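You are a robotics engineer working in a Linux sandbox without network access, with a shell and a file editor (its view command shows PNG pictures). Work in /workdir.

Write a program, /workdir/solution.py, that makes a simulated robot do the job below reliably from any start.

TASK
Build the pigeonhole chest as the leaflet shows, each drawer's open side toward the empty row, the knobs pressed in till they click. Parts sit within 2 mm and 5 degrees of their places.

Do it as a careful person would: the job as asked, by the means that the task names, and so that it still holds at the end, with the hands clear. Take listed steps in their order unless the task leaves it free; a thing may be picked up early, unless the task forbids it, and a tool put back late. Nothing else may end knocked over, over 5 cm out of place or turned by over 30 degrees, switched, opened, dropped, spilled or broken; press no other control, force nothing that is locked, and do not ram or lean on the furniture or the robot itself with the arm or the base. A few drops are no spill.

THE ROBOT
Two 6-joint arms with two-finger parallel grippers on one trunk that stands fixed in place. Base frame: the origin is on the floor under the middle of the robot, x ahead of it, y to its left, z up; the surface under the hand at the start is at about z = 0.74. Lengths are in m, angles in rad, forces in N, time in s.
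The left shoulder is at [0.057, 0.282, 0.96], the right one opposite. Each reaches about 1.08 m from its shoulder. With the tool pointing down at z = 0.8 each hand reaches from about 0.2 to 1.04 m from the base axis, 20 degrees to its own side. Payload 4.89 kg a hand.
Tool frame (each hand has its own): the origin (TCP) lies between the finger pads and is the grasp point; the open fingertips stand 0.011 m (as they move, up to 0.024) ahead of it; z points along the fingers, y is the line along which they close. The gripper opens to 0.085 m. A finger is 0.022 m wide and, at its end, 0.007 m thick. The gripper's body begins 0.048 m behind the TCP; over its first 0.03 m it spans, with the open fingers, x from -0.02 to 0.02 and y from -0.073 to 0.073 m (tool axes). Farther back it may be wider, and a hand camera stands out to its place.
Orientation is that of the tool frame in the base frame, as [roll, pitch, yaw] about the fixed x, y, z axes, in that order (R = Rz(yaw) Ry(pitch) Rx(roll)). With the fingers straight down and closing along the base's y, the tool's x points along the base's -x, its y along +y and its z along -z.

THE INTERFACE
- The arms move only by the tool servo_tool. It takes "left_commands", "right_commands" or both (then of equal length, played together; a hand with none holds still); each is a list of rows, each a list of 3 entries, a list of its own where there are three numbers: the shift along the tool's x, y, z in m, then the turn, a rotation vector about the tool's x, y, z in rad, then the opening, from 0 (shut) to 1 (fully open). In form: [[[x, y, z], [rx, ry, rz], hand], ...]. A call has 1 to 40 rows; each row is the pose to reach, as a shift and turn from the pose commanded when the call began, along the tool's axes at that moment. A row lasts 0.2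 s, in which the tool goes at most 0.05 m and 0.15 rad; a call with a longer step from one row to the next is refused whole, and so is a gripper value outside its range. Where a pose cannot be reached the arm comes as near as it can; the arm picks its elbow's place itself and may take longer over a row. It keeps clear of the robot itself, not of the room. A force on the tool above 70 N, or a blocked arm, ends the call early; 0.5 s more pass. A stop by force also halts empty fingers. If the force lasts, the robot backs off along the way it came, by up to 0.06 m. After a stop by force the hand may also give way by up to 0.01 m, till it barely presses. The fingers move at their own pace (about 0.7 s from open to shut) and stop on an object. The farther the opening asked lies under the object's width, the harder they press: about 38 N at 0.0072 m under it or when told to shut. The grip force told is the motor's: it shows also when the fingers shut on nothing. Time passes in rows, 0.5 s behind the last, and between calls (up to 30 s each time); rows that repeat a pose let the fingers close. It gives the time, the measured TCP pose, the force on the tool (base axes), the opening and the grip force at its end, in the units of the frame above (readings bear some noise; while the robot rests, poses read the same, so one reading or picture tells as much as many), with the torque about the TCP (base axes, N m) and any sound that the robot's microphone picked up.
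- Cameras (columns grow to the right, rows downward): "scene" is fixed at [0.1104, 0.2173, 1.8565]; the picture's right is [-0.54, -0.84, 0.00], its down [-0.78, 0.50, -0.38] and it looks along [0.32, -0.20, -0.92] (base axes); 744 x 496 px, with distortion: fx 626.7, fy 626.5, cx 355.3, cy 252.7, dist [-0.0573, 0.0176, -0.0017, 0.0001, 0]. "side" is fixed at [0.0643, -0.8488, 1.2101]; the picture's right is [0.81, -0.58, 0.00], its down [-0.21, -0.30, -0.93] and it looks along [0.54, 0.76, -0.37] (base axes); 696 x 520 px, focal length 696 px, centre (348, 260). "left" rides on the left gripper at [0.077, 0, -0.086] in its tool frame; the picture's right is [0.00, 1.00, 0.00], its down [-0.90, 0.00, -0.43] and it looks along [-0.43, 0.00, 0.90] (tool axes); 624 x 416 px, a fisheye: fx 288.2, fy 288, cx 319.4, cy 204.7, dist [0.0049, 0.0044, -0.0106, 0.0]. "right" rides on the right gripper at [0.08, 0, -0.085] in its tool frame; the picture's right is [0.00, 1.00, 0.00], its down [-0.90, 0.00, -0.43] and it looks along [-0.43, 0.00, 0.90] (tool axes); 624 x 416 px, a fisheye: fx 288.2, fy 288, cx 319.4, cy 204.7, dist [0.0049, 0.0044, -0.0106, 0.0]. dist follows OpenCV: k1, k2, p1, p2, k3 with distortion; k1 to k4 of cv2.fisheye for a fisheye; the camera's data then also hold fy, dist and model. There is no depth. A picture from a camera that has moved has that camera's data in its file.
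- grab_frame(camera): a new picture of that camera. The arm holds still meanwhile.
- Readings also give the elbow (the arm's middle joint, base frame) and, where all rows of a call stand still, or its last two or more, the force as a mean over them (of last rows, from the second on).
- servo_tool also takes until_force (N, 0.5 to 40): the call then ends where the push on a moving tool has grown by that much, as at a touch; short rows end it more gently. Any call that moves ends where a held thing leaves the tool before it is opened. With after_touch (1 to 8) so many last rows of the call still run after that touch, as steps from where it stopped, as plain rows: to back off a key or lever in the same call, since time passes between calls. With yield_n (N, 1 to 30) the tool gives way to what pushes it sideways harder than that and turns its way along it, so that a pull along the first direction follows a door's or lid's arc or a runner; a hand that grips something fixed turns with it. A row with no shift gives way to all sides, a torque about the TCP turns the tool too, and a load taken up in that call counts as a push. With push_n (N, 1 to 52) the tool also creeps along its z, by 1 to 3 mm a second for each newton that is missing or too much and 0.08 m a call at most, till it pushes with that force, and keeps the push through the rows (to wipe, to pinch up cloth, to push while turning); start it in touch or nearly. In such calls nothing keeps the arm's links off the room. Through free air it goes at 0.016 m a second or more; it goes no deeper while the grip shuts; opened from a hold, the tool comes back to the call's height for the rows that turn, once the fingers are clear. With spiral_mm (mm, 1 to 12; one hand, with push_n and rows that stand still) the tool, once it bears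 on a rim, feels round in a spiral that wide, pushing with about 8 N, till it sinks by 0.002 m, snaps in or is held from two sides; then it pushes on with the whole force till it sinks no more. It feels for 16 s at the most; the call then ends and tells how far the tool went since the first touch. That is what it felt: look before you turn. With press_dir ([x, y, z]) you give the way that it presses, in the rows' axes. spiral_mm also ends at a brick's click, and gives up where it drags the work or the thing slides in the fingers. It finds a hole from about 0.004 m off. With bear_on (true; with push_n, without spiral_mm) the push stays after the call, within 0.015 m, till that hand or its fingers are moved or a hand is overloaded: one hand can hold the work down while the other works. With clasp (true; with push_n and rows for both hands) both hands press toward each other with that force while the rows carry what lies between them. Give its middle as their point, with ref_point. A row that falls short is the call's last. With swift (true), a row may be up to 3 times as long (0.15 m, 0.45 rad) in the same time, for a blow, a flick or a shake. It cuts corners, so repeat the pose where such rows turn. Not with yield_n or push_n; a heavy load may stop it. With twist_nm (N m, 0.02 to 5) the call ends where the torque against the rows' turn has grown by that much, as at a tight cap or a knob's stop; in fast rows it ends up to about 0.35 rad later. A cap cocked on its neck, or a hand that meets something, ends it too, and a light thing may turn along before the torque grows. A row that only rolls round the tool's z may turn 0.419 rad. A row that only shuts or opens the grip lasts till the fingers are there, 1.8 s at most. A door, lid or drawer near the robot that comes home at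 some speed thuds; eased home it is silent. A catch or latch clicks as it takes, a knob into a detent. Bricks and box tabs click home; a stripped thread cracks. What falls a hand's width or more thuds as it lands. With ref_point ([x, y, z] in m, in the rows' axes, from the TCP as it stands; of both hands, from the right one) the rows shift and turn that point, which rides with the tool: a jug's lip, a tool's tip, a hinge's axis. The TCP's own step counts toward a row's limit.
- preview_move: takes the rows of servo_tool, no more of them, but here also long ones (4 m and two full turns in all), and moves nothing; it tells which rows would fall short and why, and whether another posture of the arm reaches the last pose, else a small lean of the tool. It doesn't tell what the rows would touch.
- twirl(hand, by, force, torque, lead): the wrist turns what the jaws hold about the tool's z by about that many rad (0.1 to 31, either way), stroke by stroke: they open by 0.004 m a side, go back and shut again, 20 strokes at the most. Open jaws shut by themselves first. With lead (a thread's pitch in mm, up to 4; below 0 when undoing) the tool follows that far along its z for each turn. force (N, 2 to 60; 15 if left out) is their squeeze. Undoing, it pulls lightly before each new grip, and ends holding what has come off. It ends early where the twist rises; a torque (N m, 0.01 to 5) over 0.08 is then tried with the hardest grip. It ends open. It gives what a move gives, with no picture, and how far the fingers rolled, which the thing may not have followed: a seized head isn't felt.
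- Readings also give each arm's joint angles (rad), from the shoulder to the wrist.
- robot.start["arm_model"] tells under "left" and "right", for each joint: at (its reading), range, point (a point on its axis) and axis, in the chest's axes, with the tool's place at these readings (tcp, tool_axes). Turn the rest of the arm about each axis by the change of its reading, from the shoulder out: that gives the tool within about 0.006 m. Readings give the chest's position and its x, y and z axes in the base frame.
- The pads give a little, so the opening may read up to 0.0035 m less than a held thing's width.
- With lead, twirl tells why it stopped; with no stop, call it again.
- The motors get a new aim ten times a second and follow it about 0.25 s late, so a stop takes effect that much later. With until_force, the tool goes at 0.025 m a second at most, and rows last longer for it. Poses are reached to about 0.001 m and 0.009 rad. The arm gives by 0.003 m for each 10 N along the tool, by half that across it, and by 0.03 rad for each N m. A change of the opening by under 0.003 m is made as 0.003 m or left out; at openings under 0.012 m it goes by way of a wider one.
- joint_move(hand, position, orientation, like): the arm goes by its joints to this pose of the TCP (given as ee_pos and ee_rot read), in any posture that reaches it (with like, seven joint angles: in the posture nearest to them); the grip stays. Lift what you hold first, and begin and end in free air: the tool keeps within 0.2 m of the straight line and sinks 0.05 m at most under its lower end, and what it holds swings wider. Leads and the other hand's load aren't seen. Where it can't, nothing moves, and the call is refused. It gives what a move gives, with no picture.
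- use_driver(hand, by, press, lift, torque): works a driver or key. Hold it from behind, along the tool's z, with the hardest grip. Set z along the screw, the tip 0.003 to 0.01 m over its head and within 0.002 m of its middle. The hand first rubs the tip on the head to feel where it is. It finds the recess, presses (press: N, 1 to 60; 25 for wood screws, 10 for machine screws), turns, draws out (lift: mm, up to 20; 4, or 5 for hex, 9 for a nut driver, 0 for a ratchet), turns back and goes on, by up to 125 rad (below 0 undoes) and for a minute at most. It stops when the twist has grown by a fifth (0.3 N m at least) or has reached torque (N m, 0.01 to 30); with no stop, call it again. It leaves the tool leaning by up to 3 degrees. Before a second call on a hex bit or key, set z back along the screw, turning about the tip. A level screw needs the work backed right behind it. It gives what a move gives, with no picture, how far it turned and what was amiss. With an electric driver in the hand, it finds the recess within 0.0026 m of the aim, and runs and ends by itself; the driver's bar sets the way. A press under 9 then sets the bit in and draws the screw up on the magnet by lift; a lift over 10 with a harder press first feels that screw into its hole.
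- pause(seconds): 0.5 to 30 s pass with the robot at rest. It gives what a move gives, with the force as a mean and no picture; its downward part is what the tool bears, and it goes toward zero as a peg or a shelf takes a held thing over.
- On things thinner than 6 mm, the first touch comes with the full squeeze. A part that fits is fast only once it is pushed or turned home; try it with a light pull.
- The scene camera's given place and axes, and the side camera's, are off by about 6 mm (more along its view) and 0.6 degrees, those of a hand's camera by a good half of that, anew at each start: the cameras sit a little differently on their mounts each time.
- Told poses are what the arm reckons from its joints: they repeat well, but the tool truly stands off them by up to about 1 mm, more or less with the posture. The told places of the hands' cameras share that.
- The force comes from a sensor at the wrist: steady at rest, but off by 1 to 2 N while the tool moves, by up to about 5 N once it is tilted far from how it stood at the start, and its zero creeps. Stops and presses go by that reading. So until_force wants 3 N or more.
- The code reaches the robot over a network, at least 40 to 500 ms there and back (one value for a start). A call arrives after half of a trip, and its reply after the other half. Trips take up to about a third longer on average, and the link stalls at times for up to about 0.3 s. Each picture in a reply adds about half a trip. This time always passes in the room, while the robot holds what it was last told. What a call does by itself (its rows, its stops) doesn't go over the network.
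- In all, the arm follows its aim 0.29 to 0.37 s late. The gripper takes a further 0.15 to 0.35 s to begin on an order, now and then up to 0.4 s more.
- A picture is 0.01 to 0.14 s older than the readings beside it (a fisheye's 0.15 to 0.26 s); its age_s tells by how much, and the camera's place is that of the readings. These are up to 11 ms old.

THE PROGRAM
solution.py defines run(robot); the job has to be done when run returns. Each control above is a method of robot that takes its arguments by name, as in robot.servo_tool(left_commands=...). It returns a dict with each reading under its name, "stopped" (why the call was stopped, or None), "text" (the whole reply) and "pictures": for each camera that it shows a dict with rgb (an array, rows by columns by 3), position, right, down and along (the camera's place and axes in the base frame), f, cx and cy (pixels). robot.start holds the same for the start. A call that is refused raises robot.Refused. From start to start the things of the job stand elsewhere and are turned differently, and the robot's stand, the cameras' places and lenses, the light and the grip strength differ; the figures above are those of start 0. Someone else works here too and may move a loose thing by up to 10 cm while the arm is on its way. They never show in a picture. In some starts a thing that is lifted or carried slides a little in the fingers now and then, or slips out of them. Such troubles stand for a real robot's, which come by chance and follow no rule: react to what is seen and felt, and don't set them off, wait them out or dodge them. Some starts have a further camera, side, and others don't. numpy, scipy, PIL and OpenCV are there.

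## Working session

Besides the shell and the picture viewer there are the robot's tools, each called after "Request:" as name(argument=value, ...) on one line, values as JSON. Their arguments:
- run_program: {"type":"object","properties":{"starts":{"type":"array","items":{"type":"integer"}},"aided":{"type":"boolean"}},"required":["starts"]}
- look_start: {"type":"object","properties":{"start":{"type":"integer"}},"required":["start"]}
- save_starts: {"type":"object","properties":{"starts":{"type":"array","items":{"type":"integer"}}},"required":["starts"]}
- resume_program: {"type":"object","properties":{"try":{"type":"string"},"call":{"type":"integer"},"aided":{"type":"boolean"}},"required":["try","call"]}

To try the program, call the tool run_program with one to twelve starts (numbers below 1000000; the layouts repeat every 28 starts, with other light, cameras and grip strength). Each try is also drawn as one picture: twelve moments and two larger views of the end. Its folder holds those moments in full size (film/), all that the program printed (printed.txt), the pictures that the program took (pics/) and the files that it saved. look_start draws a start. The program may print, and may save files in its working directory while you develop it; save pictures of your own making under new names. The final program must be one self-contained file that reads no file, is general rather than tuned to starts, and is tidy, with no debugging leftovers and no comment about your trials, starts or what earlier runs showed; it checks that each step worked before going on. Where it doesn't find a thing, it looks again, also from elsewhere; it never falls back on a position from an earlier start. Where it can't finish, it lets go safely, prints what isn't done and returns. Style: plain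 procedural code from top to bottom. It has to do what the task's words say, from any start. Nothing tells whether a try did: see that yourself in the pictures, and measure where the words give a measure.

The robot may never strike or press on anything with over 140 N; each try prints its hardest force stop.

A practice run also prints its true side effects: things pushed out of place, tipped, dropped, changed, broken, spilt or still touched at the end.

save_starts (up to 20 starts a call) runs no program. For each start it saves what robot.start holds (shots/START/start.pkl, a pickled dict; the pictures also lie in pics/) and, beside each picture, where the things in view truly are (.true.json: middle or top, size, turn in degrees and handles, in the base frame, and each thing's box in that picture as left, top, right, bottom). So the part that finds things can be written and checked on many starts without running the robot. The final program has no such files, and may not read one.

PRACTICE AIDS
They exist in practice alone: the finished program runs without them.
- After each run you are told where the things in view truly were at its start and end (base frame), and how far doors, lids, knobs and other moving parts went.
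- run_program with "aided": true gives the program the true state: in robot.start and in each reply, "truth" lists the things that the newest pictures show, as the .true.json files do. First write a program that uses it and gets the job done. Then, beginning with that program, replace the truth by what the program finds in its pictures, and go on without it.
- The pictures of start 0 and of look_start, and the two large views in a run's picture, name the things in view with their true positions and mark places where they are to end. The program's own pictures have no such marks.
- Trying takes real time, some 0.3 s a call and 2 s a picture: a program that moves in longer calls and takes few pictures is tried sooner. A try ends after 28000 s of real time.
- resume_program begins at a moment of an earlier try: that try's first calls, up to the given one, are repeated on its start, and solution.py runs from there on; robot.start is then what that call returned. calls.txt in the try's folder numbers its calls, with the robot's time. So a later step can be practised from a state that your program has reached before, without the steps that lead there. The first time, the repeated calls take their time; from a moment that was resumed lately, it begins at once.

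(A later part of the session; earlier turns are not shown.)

```bash
cd /workdir && cat src/e_scene.py src/f_work.py dbg.py lib.py mk.sh
```

```text
# ---------------------------------------------------------------- what is known of the room

def chest():
    """The case, and the parts that are in it."""
    return [thing("case", state["case"])] + [thing(kind, state["case"] @ T) for kind, T in state["built"]]


def around(but=None):
    """All that is known to be beside the chest."""
    return [one for one in state["fixed"] + state["loose"] if one is not but]


def forget(one):
    state["loose"] = [other for other in state["loose"] if other is not one]


@lru_cache(maxsize=200)
def gripper_points(millimetres):
    points = []
    for low, high in gripper_boxes(millimetres / 1000):
        axes = [np.linspace(a, b, int((b - a) / 0.006) + 2) for a, b in zip(low, high)]
        grid = np.stack(np.meshgrid(*axes), -1).reshape(-1, 3)
        points.append(grid[(np.isclose(grid, low) | np.isclose(grid, high)).sum(1) > 1])
    return np.vstack(points)


def room(T, width, things):
    """How far the gripper at a pose and an opening stays from the things, up to 0.05."""
    points, least = carry(T, gripper_points(round(1000 * width))), 0.05
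    for one in things:
        shape, own = SHAPES[one["kind"]], carry(inv(one["pose"]), points)
        corners = shape["boxes"].reshape(-1, 3)
        near = own[depth_in(np.array([[corners.min(0), corners.max(0)]]), own) > -least]
        if len(near):
            edges = carry(inv(T) @ one["pose"], shape["edges"][:, :3])
            least = min(least, -depth_in(shape["boxes"], near).max(), -depth_in(gripper_boxes(width), edges).max())
    return least


def lowest(T, width):
    return carry(T, gripper_points(round(1000 * width)))[:, 2].min()


# ---------------------------------------------------------------- getting about and looking

SAFE_HEIGHT = 0.925
PARK = {"left": tool((0.42, 0.45, 1.05), 0.0), "right": tool((0.42, -0.45, 1.05), 0.0)}


def travel(hand, goal):
    """Goes over everything on the table and round the easel, once the other hand is out of the way."""
    other = HANDS[hand == "left"]
    if goal is not PARK[hand] and gap(state["aim"][other], PARK[other]) > 0.02:
        travel(other, PARK[other])
    start = state["aim"][hand]
    way = [within_reach(hand, raised(T, max(SAFE_HEIGHT - T[2, 3], 0))) for T in (start, goal)]
    if np.abs(twist(inv(start) @ goal)[3:]).max() < 0.1 and gap(start, goal) < 0.012:
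        way = []
    for easel in [one for one in state["fixed"] if one["kind"] == "easel" and way]:
        if min(room(T, FULL_OPENING, [easel]) for T in line(hand, *way)) < 0.03:
            front = easel["pose"][0, 3] - 0.05
            way[1:1] = [pose((min(front - T[0, 3], 0), 0, 0)) @ T for T in way]
    return move(hand, *way, goal, rest=2)


def look(hand):
    picture = state["robot"].grab_frame(camera=hand)["pictures"][hand]
    return make_view(hand, picture, float(reading(hand, "grip_width")))


def look_at(hand, place, height, yaw=None, lean=0.0):
    """A picture from so high over a place, which then shows above the fingers."""
    place = np.array(place[:3], float)
    T = tool((0, 0, 0), heading(hand, place) if yaw is None else yaw, lean)
    ray = T[:3, :3] @ (-np.sin(0.19), 0, np.cos(0.19))
    T[:3, 3] = place + ray * height / ray[2] - T[:3, :3] @ state["mount"][hand][:3, 3]
    T = within_reach(hand, T)
    while room(T, state["grip"][hand], state["fixed"]) < 0.02 or lowest(T, state["grip"][hand]) < 0.85:
        T = within_reach(hand, raised(T, 0.01))
    travel(hand, T)
    return look(hand)


def nearer_hand(place):
    return "left" if place[1] > 0 else "right"


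def levelled(T, like=None):
    """A pose flat on the table; of the two half turns, the one nearer to another pose."""
    yaw = yaw_of(T) if like is None else yaw_of(like) + wrap(2 * (yaw_of(T) - yaw_of(like))) / 2
    return flat(T[0, 3], T[1, 3], TABLE, yaw)


LOOSELY = (0.02, 0.02, 0.01, 0.03, 0.03, 0.05)


def spot_case(view, guess):
    """The case as one picture shows it, even through a camera that sits askew, and how sure that is."""
    T, _ = fit([view], [thing("case", guess)], [], (0.016, 0.016, 0.012, 0, 0, 0), LOOSELY)
    return fit([view], [thing("case", T)], [], np.zeros(6), LOOSELY)


def quarter_turns(poses):
    return [T @ flat(0, 0, 0, yaw) for T in poses for yaw in (0, np.pi / 2)]


def calibrate(hand):
    """Finds the case, and from four pictures of it how the camera really sits on the hand."""
    for centre in ((0.62, 0.0), (0.52, 0.1), (0.72, -0.1), (0.62, 0.0)):
        view = look_at(hand, (*centre, TABLE), 0.5, 0.0, -0.2)
        spots = [spot_case(view, T) for T in quarter_turns(sightings(view, "case", TABLE, centre, 0.25, 4))]
        case, quality = max(spots + [(None, 0.0)], key=lambda spot: spot[1])
        if quality < 0.5:
            continue
        case = levelled(case)
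        views = [look_at(hand, raised(case, 0.076)[:3, 3], height, heading(hand, case[:3, 3]) + yaw, lean)
                 for yaw, lean, height in ((0, 0.2, 0.28), (1.5, 0, 0.22), (0, -0.4, 0.23), (-1.5, 0, 0.22))]
        spots = [spot_case(view, case) for view in views]
        if min(quality for _, quality in spots) < 0.5:
            continue
        corners = np.array([(x, y, 0.076) for x in (-0.1, 0.1) for y in (-0.1, 0.1)])
        seen = [carry(inv(eye(view)) @ T, corners) for view, (T, _) in zip(views, spots)]
        spread = np.array([0.006] * 3 + [0.01] * 3 + [0.02, 0.02, 0.05])

        def posed(x, view):
            return inv(view["told"] @ pose(x[:3], x[3:6])) @ case @ flat(x[6], x[7], 0, x[8])

        def misses(x):
            return np.r_[np.ravel([carry(posed(x, view), corners) for view in views] - np.array(seen)) / 5e-4, x / spread]

        x = least_squares(misses, np.zeros(9), x_scale=spread, loss="soft_l1").x
        if np.abs(misses(x)[:-9]).max() > 6:
            continue
        state["mount_error"][hand] = pose(x[:3], x[3:6])
        state["case"] = case @ flat(x[6], x[7], 0, x[8])
        x, _ = polish([(view, outline(view, chest(), [])) for view in views], posed, x, spread, (3, 2, 2))
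        state["mount_error"][hand] = pose(x[:3], x[3:6])
        return views
    raise GiveUp("the case was not found")


CLOSELY = (0.005, 0.005, 0.001, 0.003, 0.003, 0.03)


def see_case(view, in_the_way=()):
    """The case's pose as this very picture has it, or None if it is no longer near where it was."""
    T, quality = fit([view], chest(), around() + list(in_the_way), (0.004, 0.004, 0, 0, 0, 0.03), CLOSELY)
    note("case", quality, twist(inv(state["case"]) @ T))
    if quality < 0.5:
        return None
    state["case"] = levelled(T)
    return T


def find_case(hand, in_the_way=lambda view: []):
    """Looks for the case from above, after it has been moved."""
    last = state["case"]
    for yaw, height in ((0, 0.3), (1.2, 0.3), (-1.2, 0.36)):
        view = look_at(hand, raised(last, 0.076)[:3, 3], height, heading(hand, last[:3, 3]) + yaw)
        fits = [(last, 0.0)]
        for T in quarter_turns(sightings(view, "case", TABLE, last[:3, 3], 0.15, 5)):
            state["case"] = levelled(T, last)
            fits.append(fit([view], chest(), in_the_way(view), (0.014, 0.014, 0, 0, 0, 0.03), CLOSELY))
        T, quality = max(fits, key=lambda f: f[1])
        state["case"] = levelled(T) if quality > 0.5 else last
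        if quality > 0.5:
            return
    raise GiveUp("the case was lost from sight")


def find_boards(views, block):
    """The rack beside the block, and the boards that stand in it."""
    best, others = (0.0, []), chest() + [block]
    for side in (0, np.pi):
        rack = levelled(block["pose"]) @ flat(0, 0, 0, side) @ pose((0, 0.16, 0))
        boards = [thing(kind, rack @ pose((0, y, 0.006)))
                  for kind, y in (("shelf", -0.06), ("shelf", -0.02), ("upright", 0.02), ("upright", 0.06))]
        T, quality = fit(views, boards, others, (0.015, 0.015, 0, 0, 0, 0.03), (0.01, 0.01, 3e-4, 0.002, 0.002, 0.05))
        shift = T @ inv(boards[0]["pose"])
        best = max(best, (quality, [thing(one["kind"], shift @ one["pose"]) for one in [thing("rack", rack)] + boards]),
                   key=lambda b: b[0])
    return best[1] if best[0] > 0.4 else []


def survey():
    """Looks the table over with both hands and notes all that is on it."""
    views = []
    for hand, side in (("right", -1), ("left", 1)):
        views += calibrate(hand)[:1]
        x, y = state["case"][:2, 3]
        for dx, dy in ((-0.13, 0.08), (-0.1, 0.36), (0.14, 0.36)):
            views.append(look_at(hand, (x + dx, y / 2 + side * dy, TABLE), 0.38, 0.0, -0.2))
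    easels = search(views, "easel", chest(), state["case"][:3, 3] + (0.2, 0, 0), 0.2, 2)
    easels = [settle(views, one, chest()) for one in easels]
    state["fixed"] = sorted(easels, key=lambda one: -one["quality"])[:1]
    for block in search(views, "block", chest() + around(), count=2)[:1]:
        rack = find_boards(views, block)
        state["fixed"] += [block] + rack[:1]
        state["loose"] += rack[1:]
    for kind, number, count in (("drawer", 6, 12), ("strip", 2, 5), ("knob", 6, 25)):
        state["loose"] += search(views, kind, chest() + around(), count=count)[:number]
    return views


# ---------------------------------------------------------------- grasping

WIDTH = {"shelf": 0.006, "upright": 0.006, "strip": 0.018, "drawer": 0.055, "knob": 0.02}
OPENING = {"shelf": 0.022, "upright": 0.022, "strip": 0.03, "drawer": 0.067, "knob": 0.032}
LIFT = {"shelf": 0.085, "upright": 0.085, "strip": 0.03, "drawer": 0.085, "knob": 0.03}


def grips(kind):
    """Tool poses in a part's frame, each with a cost."""
    reach = fingertip(WIDTH[kind])
    if kind == "strip":
        return [(tool((x, 0, 0.0018 + reach), yaw), abs(x) * 10)
                for x in (0, -0.02, 0.02, -0.04, 0.04) for yaw in (0, np.pi)]
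    tips, yaws = (0.052, (-np.pi / 2, np.pi / 2)) if kind == "drawer" else (0.046, (0, np.pi))
    return [(tool((0, 0, tips), yaw, lean) @ pose((0, 0, -reach)), abs(lean) * 3)
            for lean in (0, 0.15, -0.15, 0.3, -0.3) for yaw in yaws]


def ease(hand, T, kind, things):
    """How well a hand can work at a pose: up to about 1, below 0 if it cannot."""
    spare = min(slack(hand, T), slack(hand, raised(T, LIFT[kind])))
    turned = abs(wrist_turn(hand, T))
    if spare < 0.012 or turned > 2.85:
        return -9.0
    free = min(room(T, width, things) for width in (WIDTH[kind], OPENING[kind]))
    if free < 0.003 or lowest(T, WIDTH[kind]) < TABLE + 0.001:
        return -9.0
    return min(free / 0.01, 1) + min(spare / 0.05, 1) - 0.05 * turned ** 2 + 0.3 * min(spare, 0.3)


def choose(one, slots):
    """The best hand, grip and slot for bringing a part into the chest, or None."""
    kind, best = one["kind"], (-5.0, None)
    beside = chest() + [other for other in around(one) if other["kind"] != "rack" or kind not in BOARDS]
    for hand in HANDS:
        for grip, cost in grips(kind):
            here = ease(hand, one["pose"] @ grip, kind, beside) - cost
            for slot in slots if here > -5 else ():
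                there = ease(hand, state["case"] @ slot @ grip, kind, state["fixed"])
                best = max(best, (here + there, (hand, grip, slot)), key=lambda b: b[0])
    return best[1]


BOARDS = ("shelf", "upright")


def steer(hand, view, goal, **options):
    """Moves to a pose, allowing for how far the picture says the hand stands off its aim."""
    return move(hand, state["aim"][hand] @ inv(view["tool"]) @ goal, **options)


def grasp(hand, one, grip):
    """Takes a part. Returns its pose in the tool frame, or None if it was not there to be taken."""
    kind = one["kind"]
    beside = chest() + [other for other in around(one) if other["kind"] != "rack" or kind not in BOARDS]
    state["grip"][hand] = OPENING[kind]
    travel(hand, raised(one["pose"] @ grip, 0.05))
    view = look(hand)
    seen = settle([view], one, beside, 0.005, turned=False)
    note("grasp", kind, seen["quality"], twist(inv(one["pose"]) @ seen["pose"]))
    if seen["quality"] < 0.45:
        return None
    one["pose"] = seen["pose"]
    goal = one["pose"] @ grip
    steer(hand, view, raised(goal, 0.03))
    if move(hand, raised(state["aim"][hand], -0.03), step=0.004, until_force=5, rest=2):
        move(hand, raised(state["aim"][hand], 0.04))
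        return None
    view = look(hand)
    width = set_grip(hand, 0.0)
    note("closed", width, reading(hand, "wrist_force"), twist(inv(goal) @ view["tool"]))
    if abs(width - WIDTH[kind] + 0.001) > 0.003:
        set_grip(hand, OPENING[kind])
        move(hand, raised(state["aim"][hand], 0.04))
        return None
    forget(one)
    move(hand, raised(state["aim"][hand], 0.03), step=0.01)
    held = squared(inv(view["tool"]) @ one["pose"])
    held[1, 3] = 0.0
    return held


def in_hand(view, kind, held, spans=(0, 0, 0), spread=(2e-4, 2e-4, 0.002)):
    """A held part's pose in the tool frame as the picture shows it, and how sure that is.

    Spans and spread go for the ways it can slide between the pads: along x, along z, and about y."""
    edges = outline(view, [thing(kind, view["tool"] @ held)], [])
    pads = pose((0, 0, fingertip(WIDTH[kind]) - 0.008))

    def slid(x):
        return pads @ pose(x[:3], x[3:6]) @ inv(pads) @ held

    def posed(x, view):
        return inv(eye(view)) @ view["tool"] @ np.diag([1, 1 + x[6], 1, 1]) @ slid(x)

    x = np.zeros(7)
    if any(spans):
        x = sweep([(view, edges)], posed, x, np.array([spans[0], 0, spans[1], 0, spans[2], 0, 0]))
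    swelling = 1e-4 / WIDTH[kind]
    x, quality = polish([(view, edges)], posed, x, np.array([spread[0], 0.001, spread[1], 0.002, spread[2], 0.01, swelling]))
    note("  in hand", quality, x)
    return slid(x), quality


def squared(T):
    """A pose in the tool frame, turned the little that the flat pads turn a part as they close."""
    k = np.abs(T[1, :3]).argmax()
    return pose(T[:3, 3]) @ pose(vector=np.cross(T[:3, k] * np.sign(T[1, k]), (0, 1, 0))) @ pose(-T[:3, 3]) @ T


# ---------------------------------------------------------------- fitting parts into the chest

ENTRY = {"shelf": 0.07, "upright": 0.07, "strip": 0.009, "drawer": 0.07}
LET_GO = {"shelf": 0.0, "upright": 0.0, "strip": 0.0, "drawer": 0.0195}


def line_up(hand, kind, held, slot):
    """Brings a held part just over its slot. Returns its pose in the hand."""
    above = raised(slot, ENTRY[kind] + 0.004)
    travel(hand, state["case"] @ raised(above, 0.015) @ inv(held))
    for attempt in range(6):
        view = look(hand)
        held, quality = in_hand(view, kind, held)
        case = see_case(view, [thing(kind, view["tool"] @ held)])
        if case is None:
            find_case(hand, lambda view: [thing(kind, view["tool"] @ held)])
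            travel(hand, state["case"] @ raised(above, 0.015) @ inv(held))
            continue
        off = twist(inv(case @ above) @ view["tool"] @ held)
        note("off", off)
        ends = np.abs(off[1]) + np.abs(off[5]) * (0.025 if kind == "drawer" else 0.09)
        if abs(off[2]) < 0.002 and ends < 0.0004 and abs(off[0]) < 0.0004 or attempt == 5:
            break
        steer(hand, view, case @ above @ inv(held), step=0.01, rest=2)
    return held, case


def height_left(hand, held, case, slot):
    return (inv(case @ slot) @ measured(hand) @ held)[2, 3]


def put_in(hand, kind, held, slot):
    held, case = line_up(hand, kind, held, slot)
    for attempt in range(8):
        left = height_left(hand, held, case, slot)
        if left > ENTRY[kind] - 0.003:
            stop = move(hand, raised(state["aim"][hand], ENTRY[kind] - 0.004 - left), step=0.001, until_force=4)
        if left <= ENTRY[kind] - 0.003 or not stop:
            left = height_left(hand, held, case, slot)
            stop = move(hand, raised(state["aim"][hand], LET_GO[kind] - left - 0.001), step=0.002, until_force=5)
        left = height_left(hand, held, case, slot)
        note("down", kind, stop, left, reading(hand, "wrist_force"), reading(hand, "torque"))
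        if left < LET_GO[kind] + 0.0025:
            break
        T = state["aim"][hand]
        size = 0.0006 + 0.0003 * attempt
        wiggle = [T @ pose((size * np.cos(a), size * np.sin(a), 0), (0, 0, size / 0.09 * np.sin(a / 2)))
                  for a in np.arange(8) * np.pi / 2] + [T]
        play(hand, wiggle, push_n=4)
        note("wiggle", height_left(hand, held, case, slot), reading(hand, "wrist_force"), reading(hand, "torque"))
    in_hand(look(hand), kind, held)
    set_grip(hand, OPENING[kind] - 0.004)
    move(hand, raised(state["aim"][hand], 0.05), step=0.01, rest=2)
    view = look(hand)
    case = see_case(view)
    T, quality = fit([view], [thing(kind, case @ slot)], chest(), (0.002, 0.002, 0.01, 0, 0, 0), (0.003,) * 3 + (0.03,) * 3)
    note("placed", kind, quality, twist(inv(case @ slot) @ T))
    state["built"].append((kind, slot))


def half_turns(T):
    return [T, T @ flat(0, 0, 0, np.pi)]


def run(robot):
    state.update(robot=robot, read=robot.start, built=[], fixed=[], loose=[])
    state["aim"] = {hand: measured(hand) for hand in HANDS}
    state["grip"] = {hand: FULL_OPENING for hand in HANDS}
    state["mount"] = {hand: inv(measured(hand)) @ camera_pose(robot.start["pictures"][hand]) for hand in HANDS}
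    state["mount_error"] = {hand: np.eye(4) for hand in HANDS}
    survey()
    if np.sin(yaw_of(state["case"])) > 0:
        state["case"] = state["case"] @ flat(0, 0, 0, np.pi)
    note("survey", [(t["kind"], round(t.get("quality", 0), 2)) for t in around()])
    steps = [("shelf", half_turns(flat(0, y, 0.006))) for y in (0.028, -0.028)]
    steps += [("upright", half_turns(flat(x, 0, 0.006, np.pi / 2))) for x in (0.031, -0.031)]
    steps += [("strip", half_turns(flat(0, y, 0.076))) for y in (0.09, -0.09)]
    steps += [("drawer", half_turns(flat(x, y, 0.006))) for y in (0.056, 0) for x in (-0.062, 0, 0.062)]
    for kind, slots in steps:
        for one in [one for one in state["loose"] if one["kind"] == kind]:
            plan = choose(one, slots)
            note("plan", kind, plan and plan[0])
            if plan:
                hand, grip, slot = plan
                held = grasp(hand, one, grip)
                if held is not None:
                    put_in(hand, kind, held, slot)
                    break
    for hand in HANDS:
        travel(hand, PARK[hand])


import pickle as _pk, traceback as _tb
_log = open("log.txt", "w")
_views = []
def note(*a):
    def f(x):
        if isinstance(x, np.ndarray):
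            k = 1e3 if np.abs(x).max() < 0.3 and len(x) != 3 else 1
            return "[" + " ".join(("%.1f" if k > 1 else "%.2f") % (v * k) for v in x) + "]"
        return "%.4g" % x if isinstance(x, float) else str(x)[:400]
    print("%4.0f v%d" % (state["read"]["time_s"], len(_views) - 1), *map(f, a), file=_log, flush=True)
_look = look
def look(hand):
    view = _look(hand)
    keep = {k: v for k, v in view.items() if k not in ("light", "logs", "red")}
    keep["rgb"] = cv2.imencode(".png", view["rgb"])[1]
    keep["state"] = _pk.dumps({k: v for k, v in state.items() if k not in ("robot", "read")})
    _views.append(keep)
    return view
_take = take_readings
def take_readings(reply):
    if "sound" in reply["text"] or "heard" in reply["text"]:
        note("SOUND", [l for l in reply["text"].split("\n") if "sound" in l or "heard" in l])
    return _take(reply)
_run = run
def run(robot):
    try:
        _run(robot)
    except Exception:
        note("CRASH"); _tb.print_exc(file=_log); _log.flush(); print("CRASH")
    finally:
        _pk.dump(_views, open("views.pkl", "wb"))
import pickle,glob,time,sys
src=''.join(open(f).read() for f in sorted(glob.glob('/workdir/src/*.py')))
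exec(compile(src,'all','exec'),globals())
from dev import tile
def note(*a): pass
STARTS=[28,29,30,31,32,35,37,41,46,47,49,50]
def survey(s):
    sh,st,pp=pickle.load(open(f'/workdir/runs/008_start{s}/shots.pkl','rb'))
    state['read']=st
    state['mount']={h:inv(measured(h))@camera_pose(pp[h]) for h in HANDS}
    state['mount_error']={h:np.eye(4) for h in HANDS}
    try: state['mount_error']=pickle.load(open(f'/workdir/cal/{s}.pkl','rb'))
    except Exception: pass
    return [dict(make_view(x[1],x[2],0.085),name=x[0]) for x in sh],st['truth']
def true(truth,name):
    return [flat(*t['centre'][:2],t['foot_top_z'][0],np.radians(t['yaw'])) for t in truth if name in t['name']]
def draw(view,items,s=2,crop=None):
    im=cv2.resize(view['rgb'][...,::-1],None,fx=s,fy=s,interpolation=cv2.INTER_CUBIC); U=[]
    for P,col in items:
        uv=pixels(view,carry(inv(eye(view)),P)); U.append(uv)
        for u in uv: cv2.circle(im,(int(round(((u[0]+.5)*s-.5)*16)),int(round(((u[1]+.5)*s-.5)*16))),14,col,-1,cv2.LINE_AA,4)
    if crop:
        U=np.vstack(U); a=np.clip(U.min(0)-crop,0,None).astype(int)*s; b=(U.max(0)+crop).astype(int)*s; im=im[a[1]:b[1],a[0]:b[0]]
    return im
def shown(view,parts,others=[]): return carry(parts[0]['pose'],outline(view,parts,others)[:,:3])
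def fmt(a,k=1e3,f='%6.1f'): return ' '.join(f%(v*k) for v in a)
def ray(view,uv):
    x=(np.array(uv,float)-(view['cx'],view['cy']))/(view['f'],view['fy']); td=np.linalg.norm(x); t=td
    for _ in range(9): t=td/np.polyval(np.r_[view['dist'][::-1],1.0],t*t)
    return eye(view)[:3,3],eye(view)[:3,:3]@np.r_[x/td*np.sin(t),np.cos(t)]
def hit(view,uv,k,val):
    p,d=ray(view,uv); return p+d*(val-p[k])/d[k]
_cache={}
def V(run,k):
    """view k of a run folder prefix; also restores the state of that moment"""
    if run not in _cache:
        f=sorted(glob.glob(f'/workdir/runs/{run}*/views.pkl'))[-1]; _cache.clear(); _cache[run]=pickle.load(open(f,'rb'))
    v=dict(_cache[run][k]); state.update(pickle.loads(v['state'])); v['rgb']=cv2.imdecode(v['rgb'],1)
    return make_view(v['hand'],v,v['opening'])
cd /workdir; cat src/*.py dbg.py $1 > solution.py; python -m py_compile solution.py
```

View /workdir/start0/pics/000_scene.png

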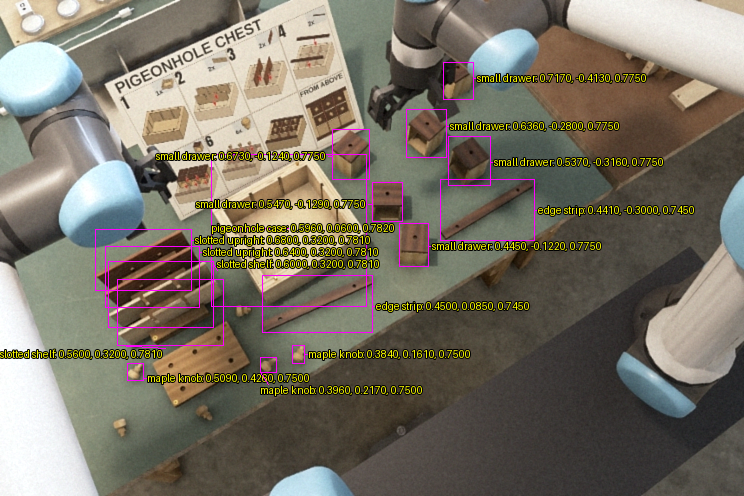

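View /workdir/start0/pics/000_side.png

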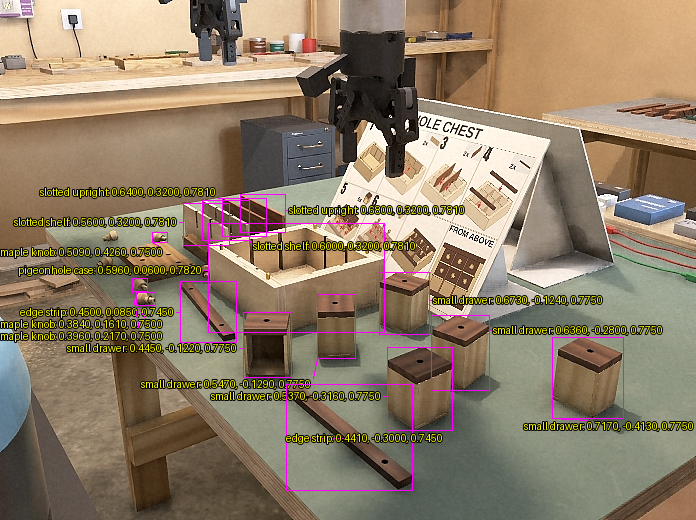

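```bash
cd /workdir && ls runs | tail -30; ls v | head -80; cat exp3.py; cat runs/011_start1/log.txt | cut -c1-200 | head -90; ls runs/011_start1; cat dev.py
```

```text
004_start4
005_start0
006_start0
007_start0
008_start28
008_start29
008_start30
008_start31
008_start32
008_start35
008_start37
008_start41
008_start46
008_start47
008_start49
008_start50
009_start0
010_start1
011_start1
012_start1
a.png
b.png
c.png
d.png
m0.png
m1.png
m2.png
m3.png
m4.png
m5.png
m6.png


def run(robot):
    state.update(robot=robot, read=robot.start, built=[], fixed=[], loose=[])
    take_readings(robot.pause(seconds=0.5))
    state["aim"] = {hand: measured(hand) for hand in HANDS}
    state["grip"] = {'left':0.0,'right':FULL_OPENING}
    note(state['read']['text'])
    h='left'
    # board on the block with one end only
    T0=state['aim'][h]
    move(h,raised(T0,0.1))
    T=T0.copy(); T[:3,3]=(0.56,0.22+0.075+0.088,0.92); move(h,T)
    T[2,3]=0.754+0.07+0.003; move(h,T,rest=2)
    for k in range(16):
        play(h,[raised(T,-0.001*k)]*3)
        note(k,measured(h)[2,3],reading(h,'mean force'),reading(h,'torque'),float(reading(h,'gripper_force')))
    move(h,raised(T,0.01),rest=2)
    for k,opt in enumerate([dict(until_force=2),dict(until_force=3),dict(twist_nm=0.1)]):
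        G=raised(T,-0.025-0.01*k)
        if 'twist_nm' in opt: G=G@pose(vector=(0,0.02,0))
        st=move(h,G,step=0.001,**opt); note(opt,st,measured(h)[2,3],reading(h,'wrist_force'),reading(h,'torque'))
        move(h,raised(state['aim'][h],0.006),rest=2)
  71 v15 survey [('easel', 0.76), ('block', 1.0), ('rack', 0), ('shelf', 0), ('shelf', 0), ('upright', 0), ('upright', 0), ('drawer', 1.0), ('drawer', 1.0), ('drawer', 0.94), ('drawer', 0.94), ('drawe
  71 v15 plan shelf left
 104 v16 grasp shelf 0.9501 [-0.4 0.2 -0.1 -0.1 0.1 -3.1]
 110 v17 closed 0.006 [-0.80 0.50 0.20] [0.3 0.4 -0.6 2.4 -2.2 -2.9]
 115 v18 in hand 0.4757 [6.6 0.6 -1.2 -0.2 7.3 0.9]
 115 v18 case 0.9092 [0.2 0.3 -0.1 0.7 -0.2 0.6]
 115 v18 off [7.0 0.1 14.2 1.8 4.3 0.9]
 116 v19 in hand 0.6461 [-1.3 0.1 -3.3 -0.1 -43.8 -2.8]
 116 v19 case 0.9529 [-0.2 -0.1 -0.2 0.8 0.3 -0.1]
 116 v19 off [-2.1 0.2 -3.5 1.5 -39.5 -1.6]
 118 v20 in hand 0.5388 [0.8 -0.1 -0.7 -0.0 -5.8 -0.9]
 118 v20 case 0.9168 [-0.2 0.1 -0.2 0.3 -0.4 0.1]
 118 v20 off [1.4 -0.8 -0.8 -6.6 -8.1 -2.4]
 119 v21 in hand 0.6199 [1.3 0.1 -1.1 -0.1 -8.7 0.5]
 119 v21 case 0.9309 [0.1 -0.0 -0.1 0.8 -0.3 0.1]
 119 v21 off [1.7 0.5 -1.2 -0.9 -11.2 -2.2]
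 121 v22 in hand 0.5941 [0.4 0.0 -0.5 -0.1 -2.0 0.2]
 121 v22 case 0.9292 [0.2 0.0 0.1 0.6 -0.5 -0.1]
 121 v22 off [-0.2 -0.5 -0.5 -0.1 -0.8 -1.8]
 122 v23 in hand 0.5177 [0.1 -0.0 -0.2 -0.1 0.4 0.1]
 122 v23 case 0.9222 [-0.2 -0.0 -0.2 0.4 -0.4 0.0]
 122 v23 off [0.4 0.2 -0.1 -0.3 -0.5 7.3]
 130 v23 down shelf stopped in row 24 (left hand): the force on the tool changed by as much as was asked; the commanded pose now lies on the row's line, as far along as the tool got 0.02468 [0.10 -1.1
 133 v23 wiggle 0.02479 [-0.60 -0.80 2.80] [0.06 -0.06 0.01]
 134 v23 down shelf stopped in row 3 (left hand): the force on the tool changed by as much as was asked; the commanded pose now lies on the row's line, as far along as the tool got 0.02469 [-0.50 -0.8
 137 v23 wiggle 0.0247 [0.40 -0.40 4.50] [0.16 -0.14 -0.02]
 138 v23 down shelf stopped in row 4 (left hand): the force on the tool changed by as much as was asked; the commanded pose now lies on the row's line, as far along as the tool got 0.0247 [-0.30 -0.50
 141 v23 wiggle 0.02461 [0.40 -0.50 2.30] [0.02 -0.11 -0.04]
 142 v23 down shelf stopped in row 3 (left hand): the force on the tool changed by as much as was asked; the commanded pose now lies on the row's line, as far along as the tool got 0.02461 [0.20 -0.50
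 144 v23 wiggle 0.0246 [-0.10 0.00 2.30] [-0.04 -0.05 0.01]
 146 v23 down shelf stopped in row 3 (left hand): the force on the tool changed by as much as was asked; the commanded pose now lies on the row's line, as far along as the tool got 0.0246 [0.50 -0.50 
 148 v23 wiggle 0.02451 [-1.00 0.40 4.30] [-0.01 -0.06 0.02]
 150 v23 down shelf stopped in row 4 (left hand): the force on the tool changed by as much as was asked; the commanded pose now lies on the row's line, as far along as the tool got 0.02451 [-0.40 0.10
 152 v23 wiggle 0.02441 [0.30 -2.60 2.60] [0.02 -0.09 -0.02]
 153 v23 down shelf stopped in row 3 (left hand): the force on the tool changed by as much as was asked; the commanded pose now lies on the row's line, as far along as the tool got 0.02441 [0.30 -0.90
 156 v23 wiggle 0.0243 [-0.40 -0.70 3.10] [-0.04 -0.20 0.07]
 157 v23 down shelf stopped in row 4 (left hand): the force on the tool changed by as much as was asked; the commanded pose now lies on the row's line, as far along as the tool got 0.0243 [-0.30 -0.30
 160 v23 wiggle 0.0242 [-0.30 -1.00 2.80] [-0.03 -0.10 -0.04]
 160 v24 in hand 0.2865 [-1.7 0.6 0.0 -0.3 1.8 -14.8]
 164 v25 case 0.8798 [0.3 -0.0 -0.2 0.6 -0.4 -0.2]
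 164 v25 placed shelf 0.4249 [3.0 -1.2 8.2 -26.1 -4.7 -4.7]
 164 v25 plan shelf left
 167 v26 grasp shelf 0.9495 [-0.7 0.3 -0.1 -0.0 0.2 -3.5]
 173 v27 closed 0.006 [-0.50 0.30 0.50] [-0.4 0.1 0.1 3.2 4.4 -0.4]
 178 v28 in hand 0.5189 [0.5 0.2 -0.4 -0.1 -6.3 -5.6]
 178 v28 case 0.5626 [0.1 -0.0 0.2 2.0 0.2 -0.2]
 178 v28 off [-0.1 0.5 14.7 -2.1 -8.6 -6.2]
 180 v29 in hand 0.6628 [3.2 0.0 -2.4 -0.0 -21.0 0.2]
 180 v29 case 0.5598 [-0.1 -0.0 0.2 1.8 -0.0 -0.0]
 180 v29 off [3.3 0.5 -2.7 4.3 -23.2 2.5]
 181 v30 in hand 0.6813 [1.3 0.0 -1.1 0.0 -9.9 0.3]
 181 v30 case 0.549 [0.0 0.2 0.1 1.6 0.0 0.2]
 181 v30 off [1.6 -0.1 -1.2 -4.6 -9.1 -7.0]
 183 v31 in hand 0.6351 [1.0 0.0 -0.7 0.1 -7.7 -0.4]
 183 v31 case 0.5307 [0.0 0.0 -0.1 2.0 0.1 0.1]
 183 v31 off [0.9 -0.5 -0.3 1.7 -10.8 1.3]
 184 v32 in hand 0.6132 [0.1 0.0 -0.2 0.0 -0.6 0.6]
 184 v32 case 0.5487 [-0.2 -0.3 0.3 2.1 -0.3 0.3]
 184 v32 off [0.3 0.5 -0.5 1.8 1.1 1.8]
 186 v33 in hand 0.6277 [0.2 -0.0 -0.2 0.0 -1.0 0.6]
 186 v33 case 0.5416 [0.3 0.1 0.1 2.7 0.5 -0.1]
 186 v33 off [-0.4 -0.0 0.2 1.1 -0.8 2.5]
 194 v33 down shelf stopped in row 23 (left hand): the force on the tool changed by as much as was asked; the commanded pose now lies on the row's line, as far along as the tool got 0.02602 [-0.30 -0.
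 196 v33 wiggle 0.02611 [-1.40 0.10 4.60] [-0.03 -0.07 -0.02]
 198 v33 down shelf stopped in row 4 (left hand): the force on the tool changed by as much as was asked; the commanded pose now lies on the row's line, as far along as the tool got 0.02612 [-0.70 -0.3
 200 v33 wiggle 0.02612 [-0.10 -0.10 2.80] [-0.01 -0.01 -0.03]
 201 v33 down shelf stopped in row 3 (left hand): the force on the tool changed by as much as was asked; the commanded pose now lies on the row's line, as far along as the tool got 0.02612 [-0.10 -0.1
 204 v33 wiggle 0.02612 [-0.30 -0.10 2.90] [-0.02 -0.10 -0.08]
 205 v33 down shelf stopped in row 3 (left hand): the force on the tool changed by as much as was asked; the commanded pose now lies on the row's line, as far along as the tool got 0.02612 [0.10 -0.20
 208 v33 wiggle 0.02612 [-0.80 -0.30 5.00] [0.02 -0.15 0.00]
 209 v33 down shelf stopped in row 4 (left hand): the force on the tool changed by as much as was asked; the commanded pose now lies on the row's line, as far along as the tool got 0.02612 [-0.70 -0.4
 212 v33 wiggle 0.02602 [-0.80 0.60 4.80] [-0.05 -0.08 0.00]
 213 v33 down shelf stopped in row 3 (left hand): the force on the tool changed by as much as was asked; the commanded pose now lies on the row's line, as far along as the tool got 0.02602 [-0.10 0.00
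 215 v33 wiggle 0.02601 [-0.70 0.20 2.30] [-0.05 -0.10 -0.03]
 217 v33 down shelf stopped in row 3 (left hand): the force on the tool changed by as much as was asked; the commanded pose now lies on the row's line, as far along as the tool got 0.02601 [-0.50 0.30
 219 v33 wiggle 0.02582 [0.20 -0.10 3.10] [-0.03 -0.11 0.01]
 220 v33 down shelf stopped in row 3 (left hand): the force on the tool changed by as much as was asked; the commanded pose now lies on the row's line, as far along as the tool got 0.02582 [-0.10 -0.3
 223 v33 wiggle 0.02602 [-0.60 0.00 2.50] [0.01 -0.04 0.01]
 223 v34 in hand 0.1573 [-8.8 -0.6 0.7 0.3 -8.0 9.0]
 227 v35 case 0.5233 [-0.1 -0.2 0.1 2.5 -0.2 2.1]
 227 v35 placed shelf 0.5219 [4.4 -1.2 5.4 -6.9 15.2 9.8]
 227 v35 plan upright left
 231 v36 grasp upright 0.8593 [-0.1 0.2 -0.1 0.0 -0.1 -3.5]
 237 v37 closed 0.006 [0.20 0.20 0.50] [0.0 -0.3 0.5 4.4 -6.1 6.0]
 243 v38 in hand 0.708 [0.8 -0.4 -1.3 0.2 -8.4 -10.3]
 243 v38 case 0.02779 [1.9 -0.7 -0.7 -0.3 -0.2 18.5]
 249 v40 in hand 0.565 [0.2 0.0 -0.5 -0.0 -3.5 -1.8]
 249 v40 case 0.3778 [-0.2 0.7 -0.0 0.3 0.3 -0.4]
 260 v43 in hand 0.5354 [-0.0 -0.0 -0.2 0.0 0.4 -0.2]
 260 v43 case 0.3871 [-0.4 0.6 -0.0 -0.4 -0.5 -0.3]
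calls.txt
film
film.png
log.txt
pics
printed.txt
solution.py
views.pkl
import pickle,cv2,numpy as np
from scipy.spatial.transform import Rotation as Rot
from scipy.optimize import least_squares
from scipy.ndimage import map_coordinates
def rv(w): return Rot.from_rotvec(w).as_matrix()
def mkview(p):
    R=np.array([p['right'],p['down'],p['along']],float).T
    U,_,V=np.linalg.svd(R)
    v=dict(p); v['R0']=U@V; v['p0']=np.array(p['position'],float); v['R']=v['R0']; v['p']=v['p0']
    return v
def mount(v,m):
    v['p']=v['p0']+v['R0']@m[:3]; v['R']=v['R0']@rv(m[3:6]); return v
def project(v,P):
    Q=(np.asarray(P)-v['p'])@v['R']
    r=np.hypot(Q[...,0],Q[...,1])+1e-12; t=np.arctan2(r,Q[...,2]); k=v['dist']; t2=t*t
    s=t*(1+t2*(k[0]+t2*(k[1]+t2*(k[2]+t2*k[3]))))/r
    return np.stack([v['cx']+v['f']*Q[...,0]*s,v['cy']+v['fy']*Q[...,1]*s],-1)
def rays(v,uv):
    uv=np.asarray(uv,float); x=(uv[...,0]-v['cx'])/v['f']; y=(uv[...,1]-v['cy'])/v['fy']; td=np.hypot(x,y)+1e-12; t=td.copy(); k=v['dist']
    for _ in range(8):
        t2=t*t; t=td/(1+t2*(k[0]+t2*(k[1]+t2*(k[2]+t2*k[3]))))
    return np.stack([x/td*np.sin(t),y/td*np.sin(t),np.cos(t)],-1)@v['R'].T
def plane(v,o,a,b,la,lb,res):
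    A,B=np.meshgrid(np.arange(-la,la+1e-9,res),np.arange(-lb,lb+1e-9,res))
    P=np.array(o)+A[...,None]*np.array(a)+B[...,None]*np.array(b)
    uv=project(v,P).astype(np.float32)
    return cv2.remap(np.ascontiguousarray(v['rgb'][...,::-1]),uv[...,0],uv[...,1],cv2.INTER_CUBIC)
def grid(im,la,lb,res,step=0.005):
    im=im.copy()
    for k in range(-int(la/step),int(la/step)+1):
        x=int(round((k*step+la)/res)); cv2.line(im,(x,0),(x,8),(0,0,255),1)
        if k%2==0: cv2.putText(im,str(round(k*step*1000)),(x-8,20),0,0.35,(0,0,255))
    for k in range(-int(lb/step),int(lb/step)+1):
        y=int(round((k*step+lb)/res)); cv2.line(im,(0,y),(8,y),(0,0,255),1)
        if k%2==0: cv2.putText(im,str(round(k*step*1000)),(10,y+4),0,0.35,(0,0,255))
    return im
def tile(ims,c):
    ims=list(ims); H=max(i.shape[0] for i in ims); W=max(i.shape[1] for i in ims)
    ims=[cv2.copyMakeBorder(i,0,H-i.shape[0],0,W-i.shape[1],cv2.BORDER_CONSTANT) for i in ims]
    while len(ims)%c: ims.append(ims[0]*0)
    return np.vstack([np.hstack(ims[k:k+c]) for k in range(0,len(ims),c)])
def seg(a,b,n,m=0.0):
    a=np.array(a,float);b=np.array(b,float);t=((np.arange(n)+.5)/n*(1-2*m)+m)[:,None]
    d=(b-a)/np.linalg.norm(b-a)
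    return np.hstack([a+t*(b-a),np.tile(d,(n,1))])
def ring(c,r,n=16):
    a=np.arange(n)*2*np.pi/n
    return np.stack([c[0]+r*np.cos(a),c[1]+r*np.sin(a),c[2]+0*a,-np.sin(a),np.cos(a),0*a],1)
def rect(x,y,z,n=12,m=0.04):
    return np.vstack([seg([-x,-y,z],[x,-y,z],n,m),seg([x,-y,z],[x,y,z],n,m),seg([x,y,z],[-x,y,z],n,m),seg([-x,y,z],[-x,-y,z],n,m)])
def place(E,p,R): return np.hstack([E[:,:3]@R.T+p,E[:,3:6]@R.T])
def Rz(a): return rv([0,0,a])
def gmask(v):
    if 'gm' not in v:
        g=cv2.GaussianBlur(v['rgb'],(0,0),1).astype(int); m=((g.max(2)<95)&(g[...,0]-g[...,2]<14)&(g[...,1]-g[...,0]<8)).astype(np.uint8)
        m=cv2.morphologyEx(m,cv2.MORPH_OPEN,np.ones((5,5)))
        n,l=cv2.connectedComponents(m); m=np.isin(l,[k for k in np.unique(l[-3]) if k])
        v['gm']=cv2.dilate(m.astype(np.uint8),np.ones((21,21)))>0
    return v['gm']
def measure(v,E,reach,gam=1.0):
    uv=project(v,E[:,:3]); t=project(v,E[:,:3]+1e-4*E[:,3:6])-uv; t/=np.linalg.norm(t,axis=1)[:,None]; n=np.stack([-t[:,1],t[:,0]],1)
    s=np.arange(-reach-1,reach+1.01,0.25)
    Q=uv[:,None,None]+s[None,:,None,None]*n[:,None,None]+np.array([-1,0,1.])[None,None,:,None]*t[:,None,None]
    im=(v['rgb']/255.)**gam*255
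    pr=np.stack([map_coordinates(im[...,c],[Q[...,1],Q[...,0]],order=1,mode='nearest') for c in range(3)],-1).mean(2)
    g=np.linalg.norm(pr[:,6:]-pr[:,:-6],axis=2); ss=s[3:-3]
    k=(g*np.exp(-.5*(ss/reach/1.2)**2)).argmax(1); i=np.arange(len(k))
    ok=(k>0)&(k<len(ss)-1)&(g[i,k]>14)
    W=np.clip(g-0.6*g[i,k][:,None],0,None)*(np.abs(ss[None]-ss[k][:,None])<1.6)
    off=(W*ss).sum(1)/(W.sum(1)+1e-9)
    H,Wd=im.shape[:2]
    ok&=(uv[:,0]>4)&(uv[:,0]<Wd-5)&(uv[:,1]>4)&(uv[:,1]<H-5)
    ok&=~gmask(v)[np.clip(uv[:,1],0,H-1).astype(int),np.clip(uv[:,0],0,Wd-1).astype(int)]
    return uv+off[:,None]*n,n,ok
def bundle(views,model,x,free,reaches=(6,4,3,2,2),gam=1.0,prior=None):
    keys=list(free); x=dict(x)
    def un(z):
        y=dict(x); y.update({k:z[i]*1e-3 for i,k in enumerate(keys)}); return y
    def setm(y):
        for v in views: mount(v,np.array([y['m%d'%k] for k in range(6)]))
    for reach in reaches:
        setm(x); obs=[measure(v,model(x,v),reach,gam) for v in views]
        def res(z,split=False):
            y=un(z); setm(y)
            r=[(((project(v,model(y,v)[:,:3])-o[0])*o[1]).sum(1)-y.get('bias',0)*1e3)[o[2]] for v,o in zip(views,obs)]
            return r if split else np.concatenate(r)
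        s=least_squares(res,[x[k]*1e3 for k in keys],loss='cauchy',f_scale=0.5); x=un(s.x)
    r=res(s.x,True); cov=np.linalg.pinv(s.jac.T@s.jac)*0.3**2
    print('med',[round(float(np.median(np.abs(a))),2) for a in r],[len(a) for a in r])
    print(' '.join(f'{k}={x[k]*1e3:.2f}({np.sqrt(cov[i,i]):.2f})' for i,k in enumerate(keys)))
    return x,obs
def overlay(v,E,s=3,pad=25,col=(0,0,255),im=None):
    uv=project(v,E[:,:3]); im=cv2.resize(v['rgb'][...,::-1],None,fx=s,fy=s,interpolation=cv2.INTER_CUBIC)
    for u in uv: cv2.circle(im,(int(round(((u[0]+.5)*s-.5)*16)),int(round(((u[1]+.5)*s-.5)*16))),16,col,-1,cv2.LINE_AA,4)
    a=np.clip(uv.min(0)-pad,0,None).astype(int)*s; b=(uv.max(0)+pad).astype(int)*s
    return im[a[1]:b[1],a[0]:b[0]]
```

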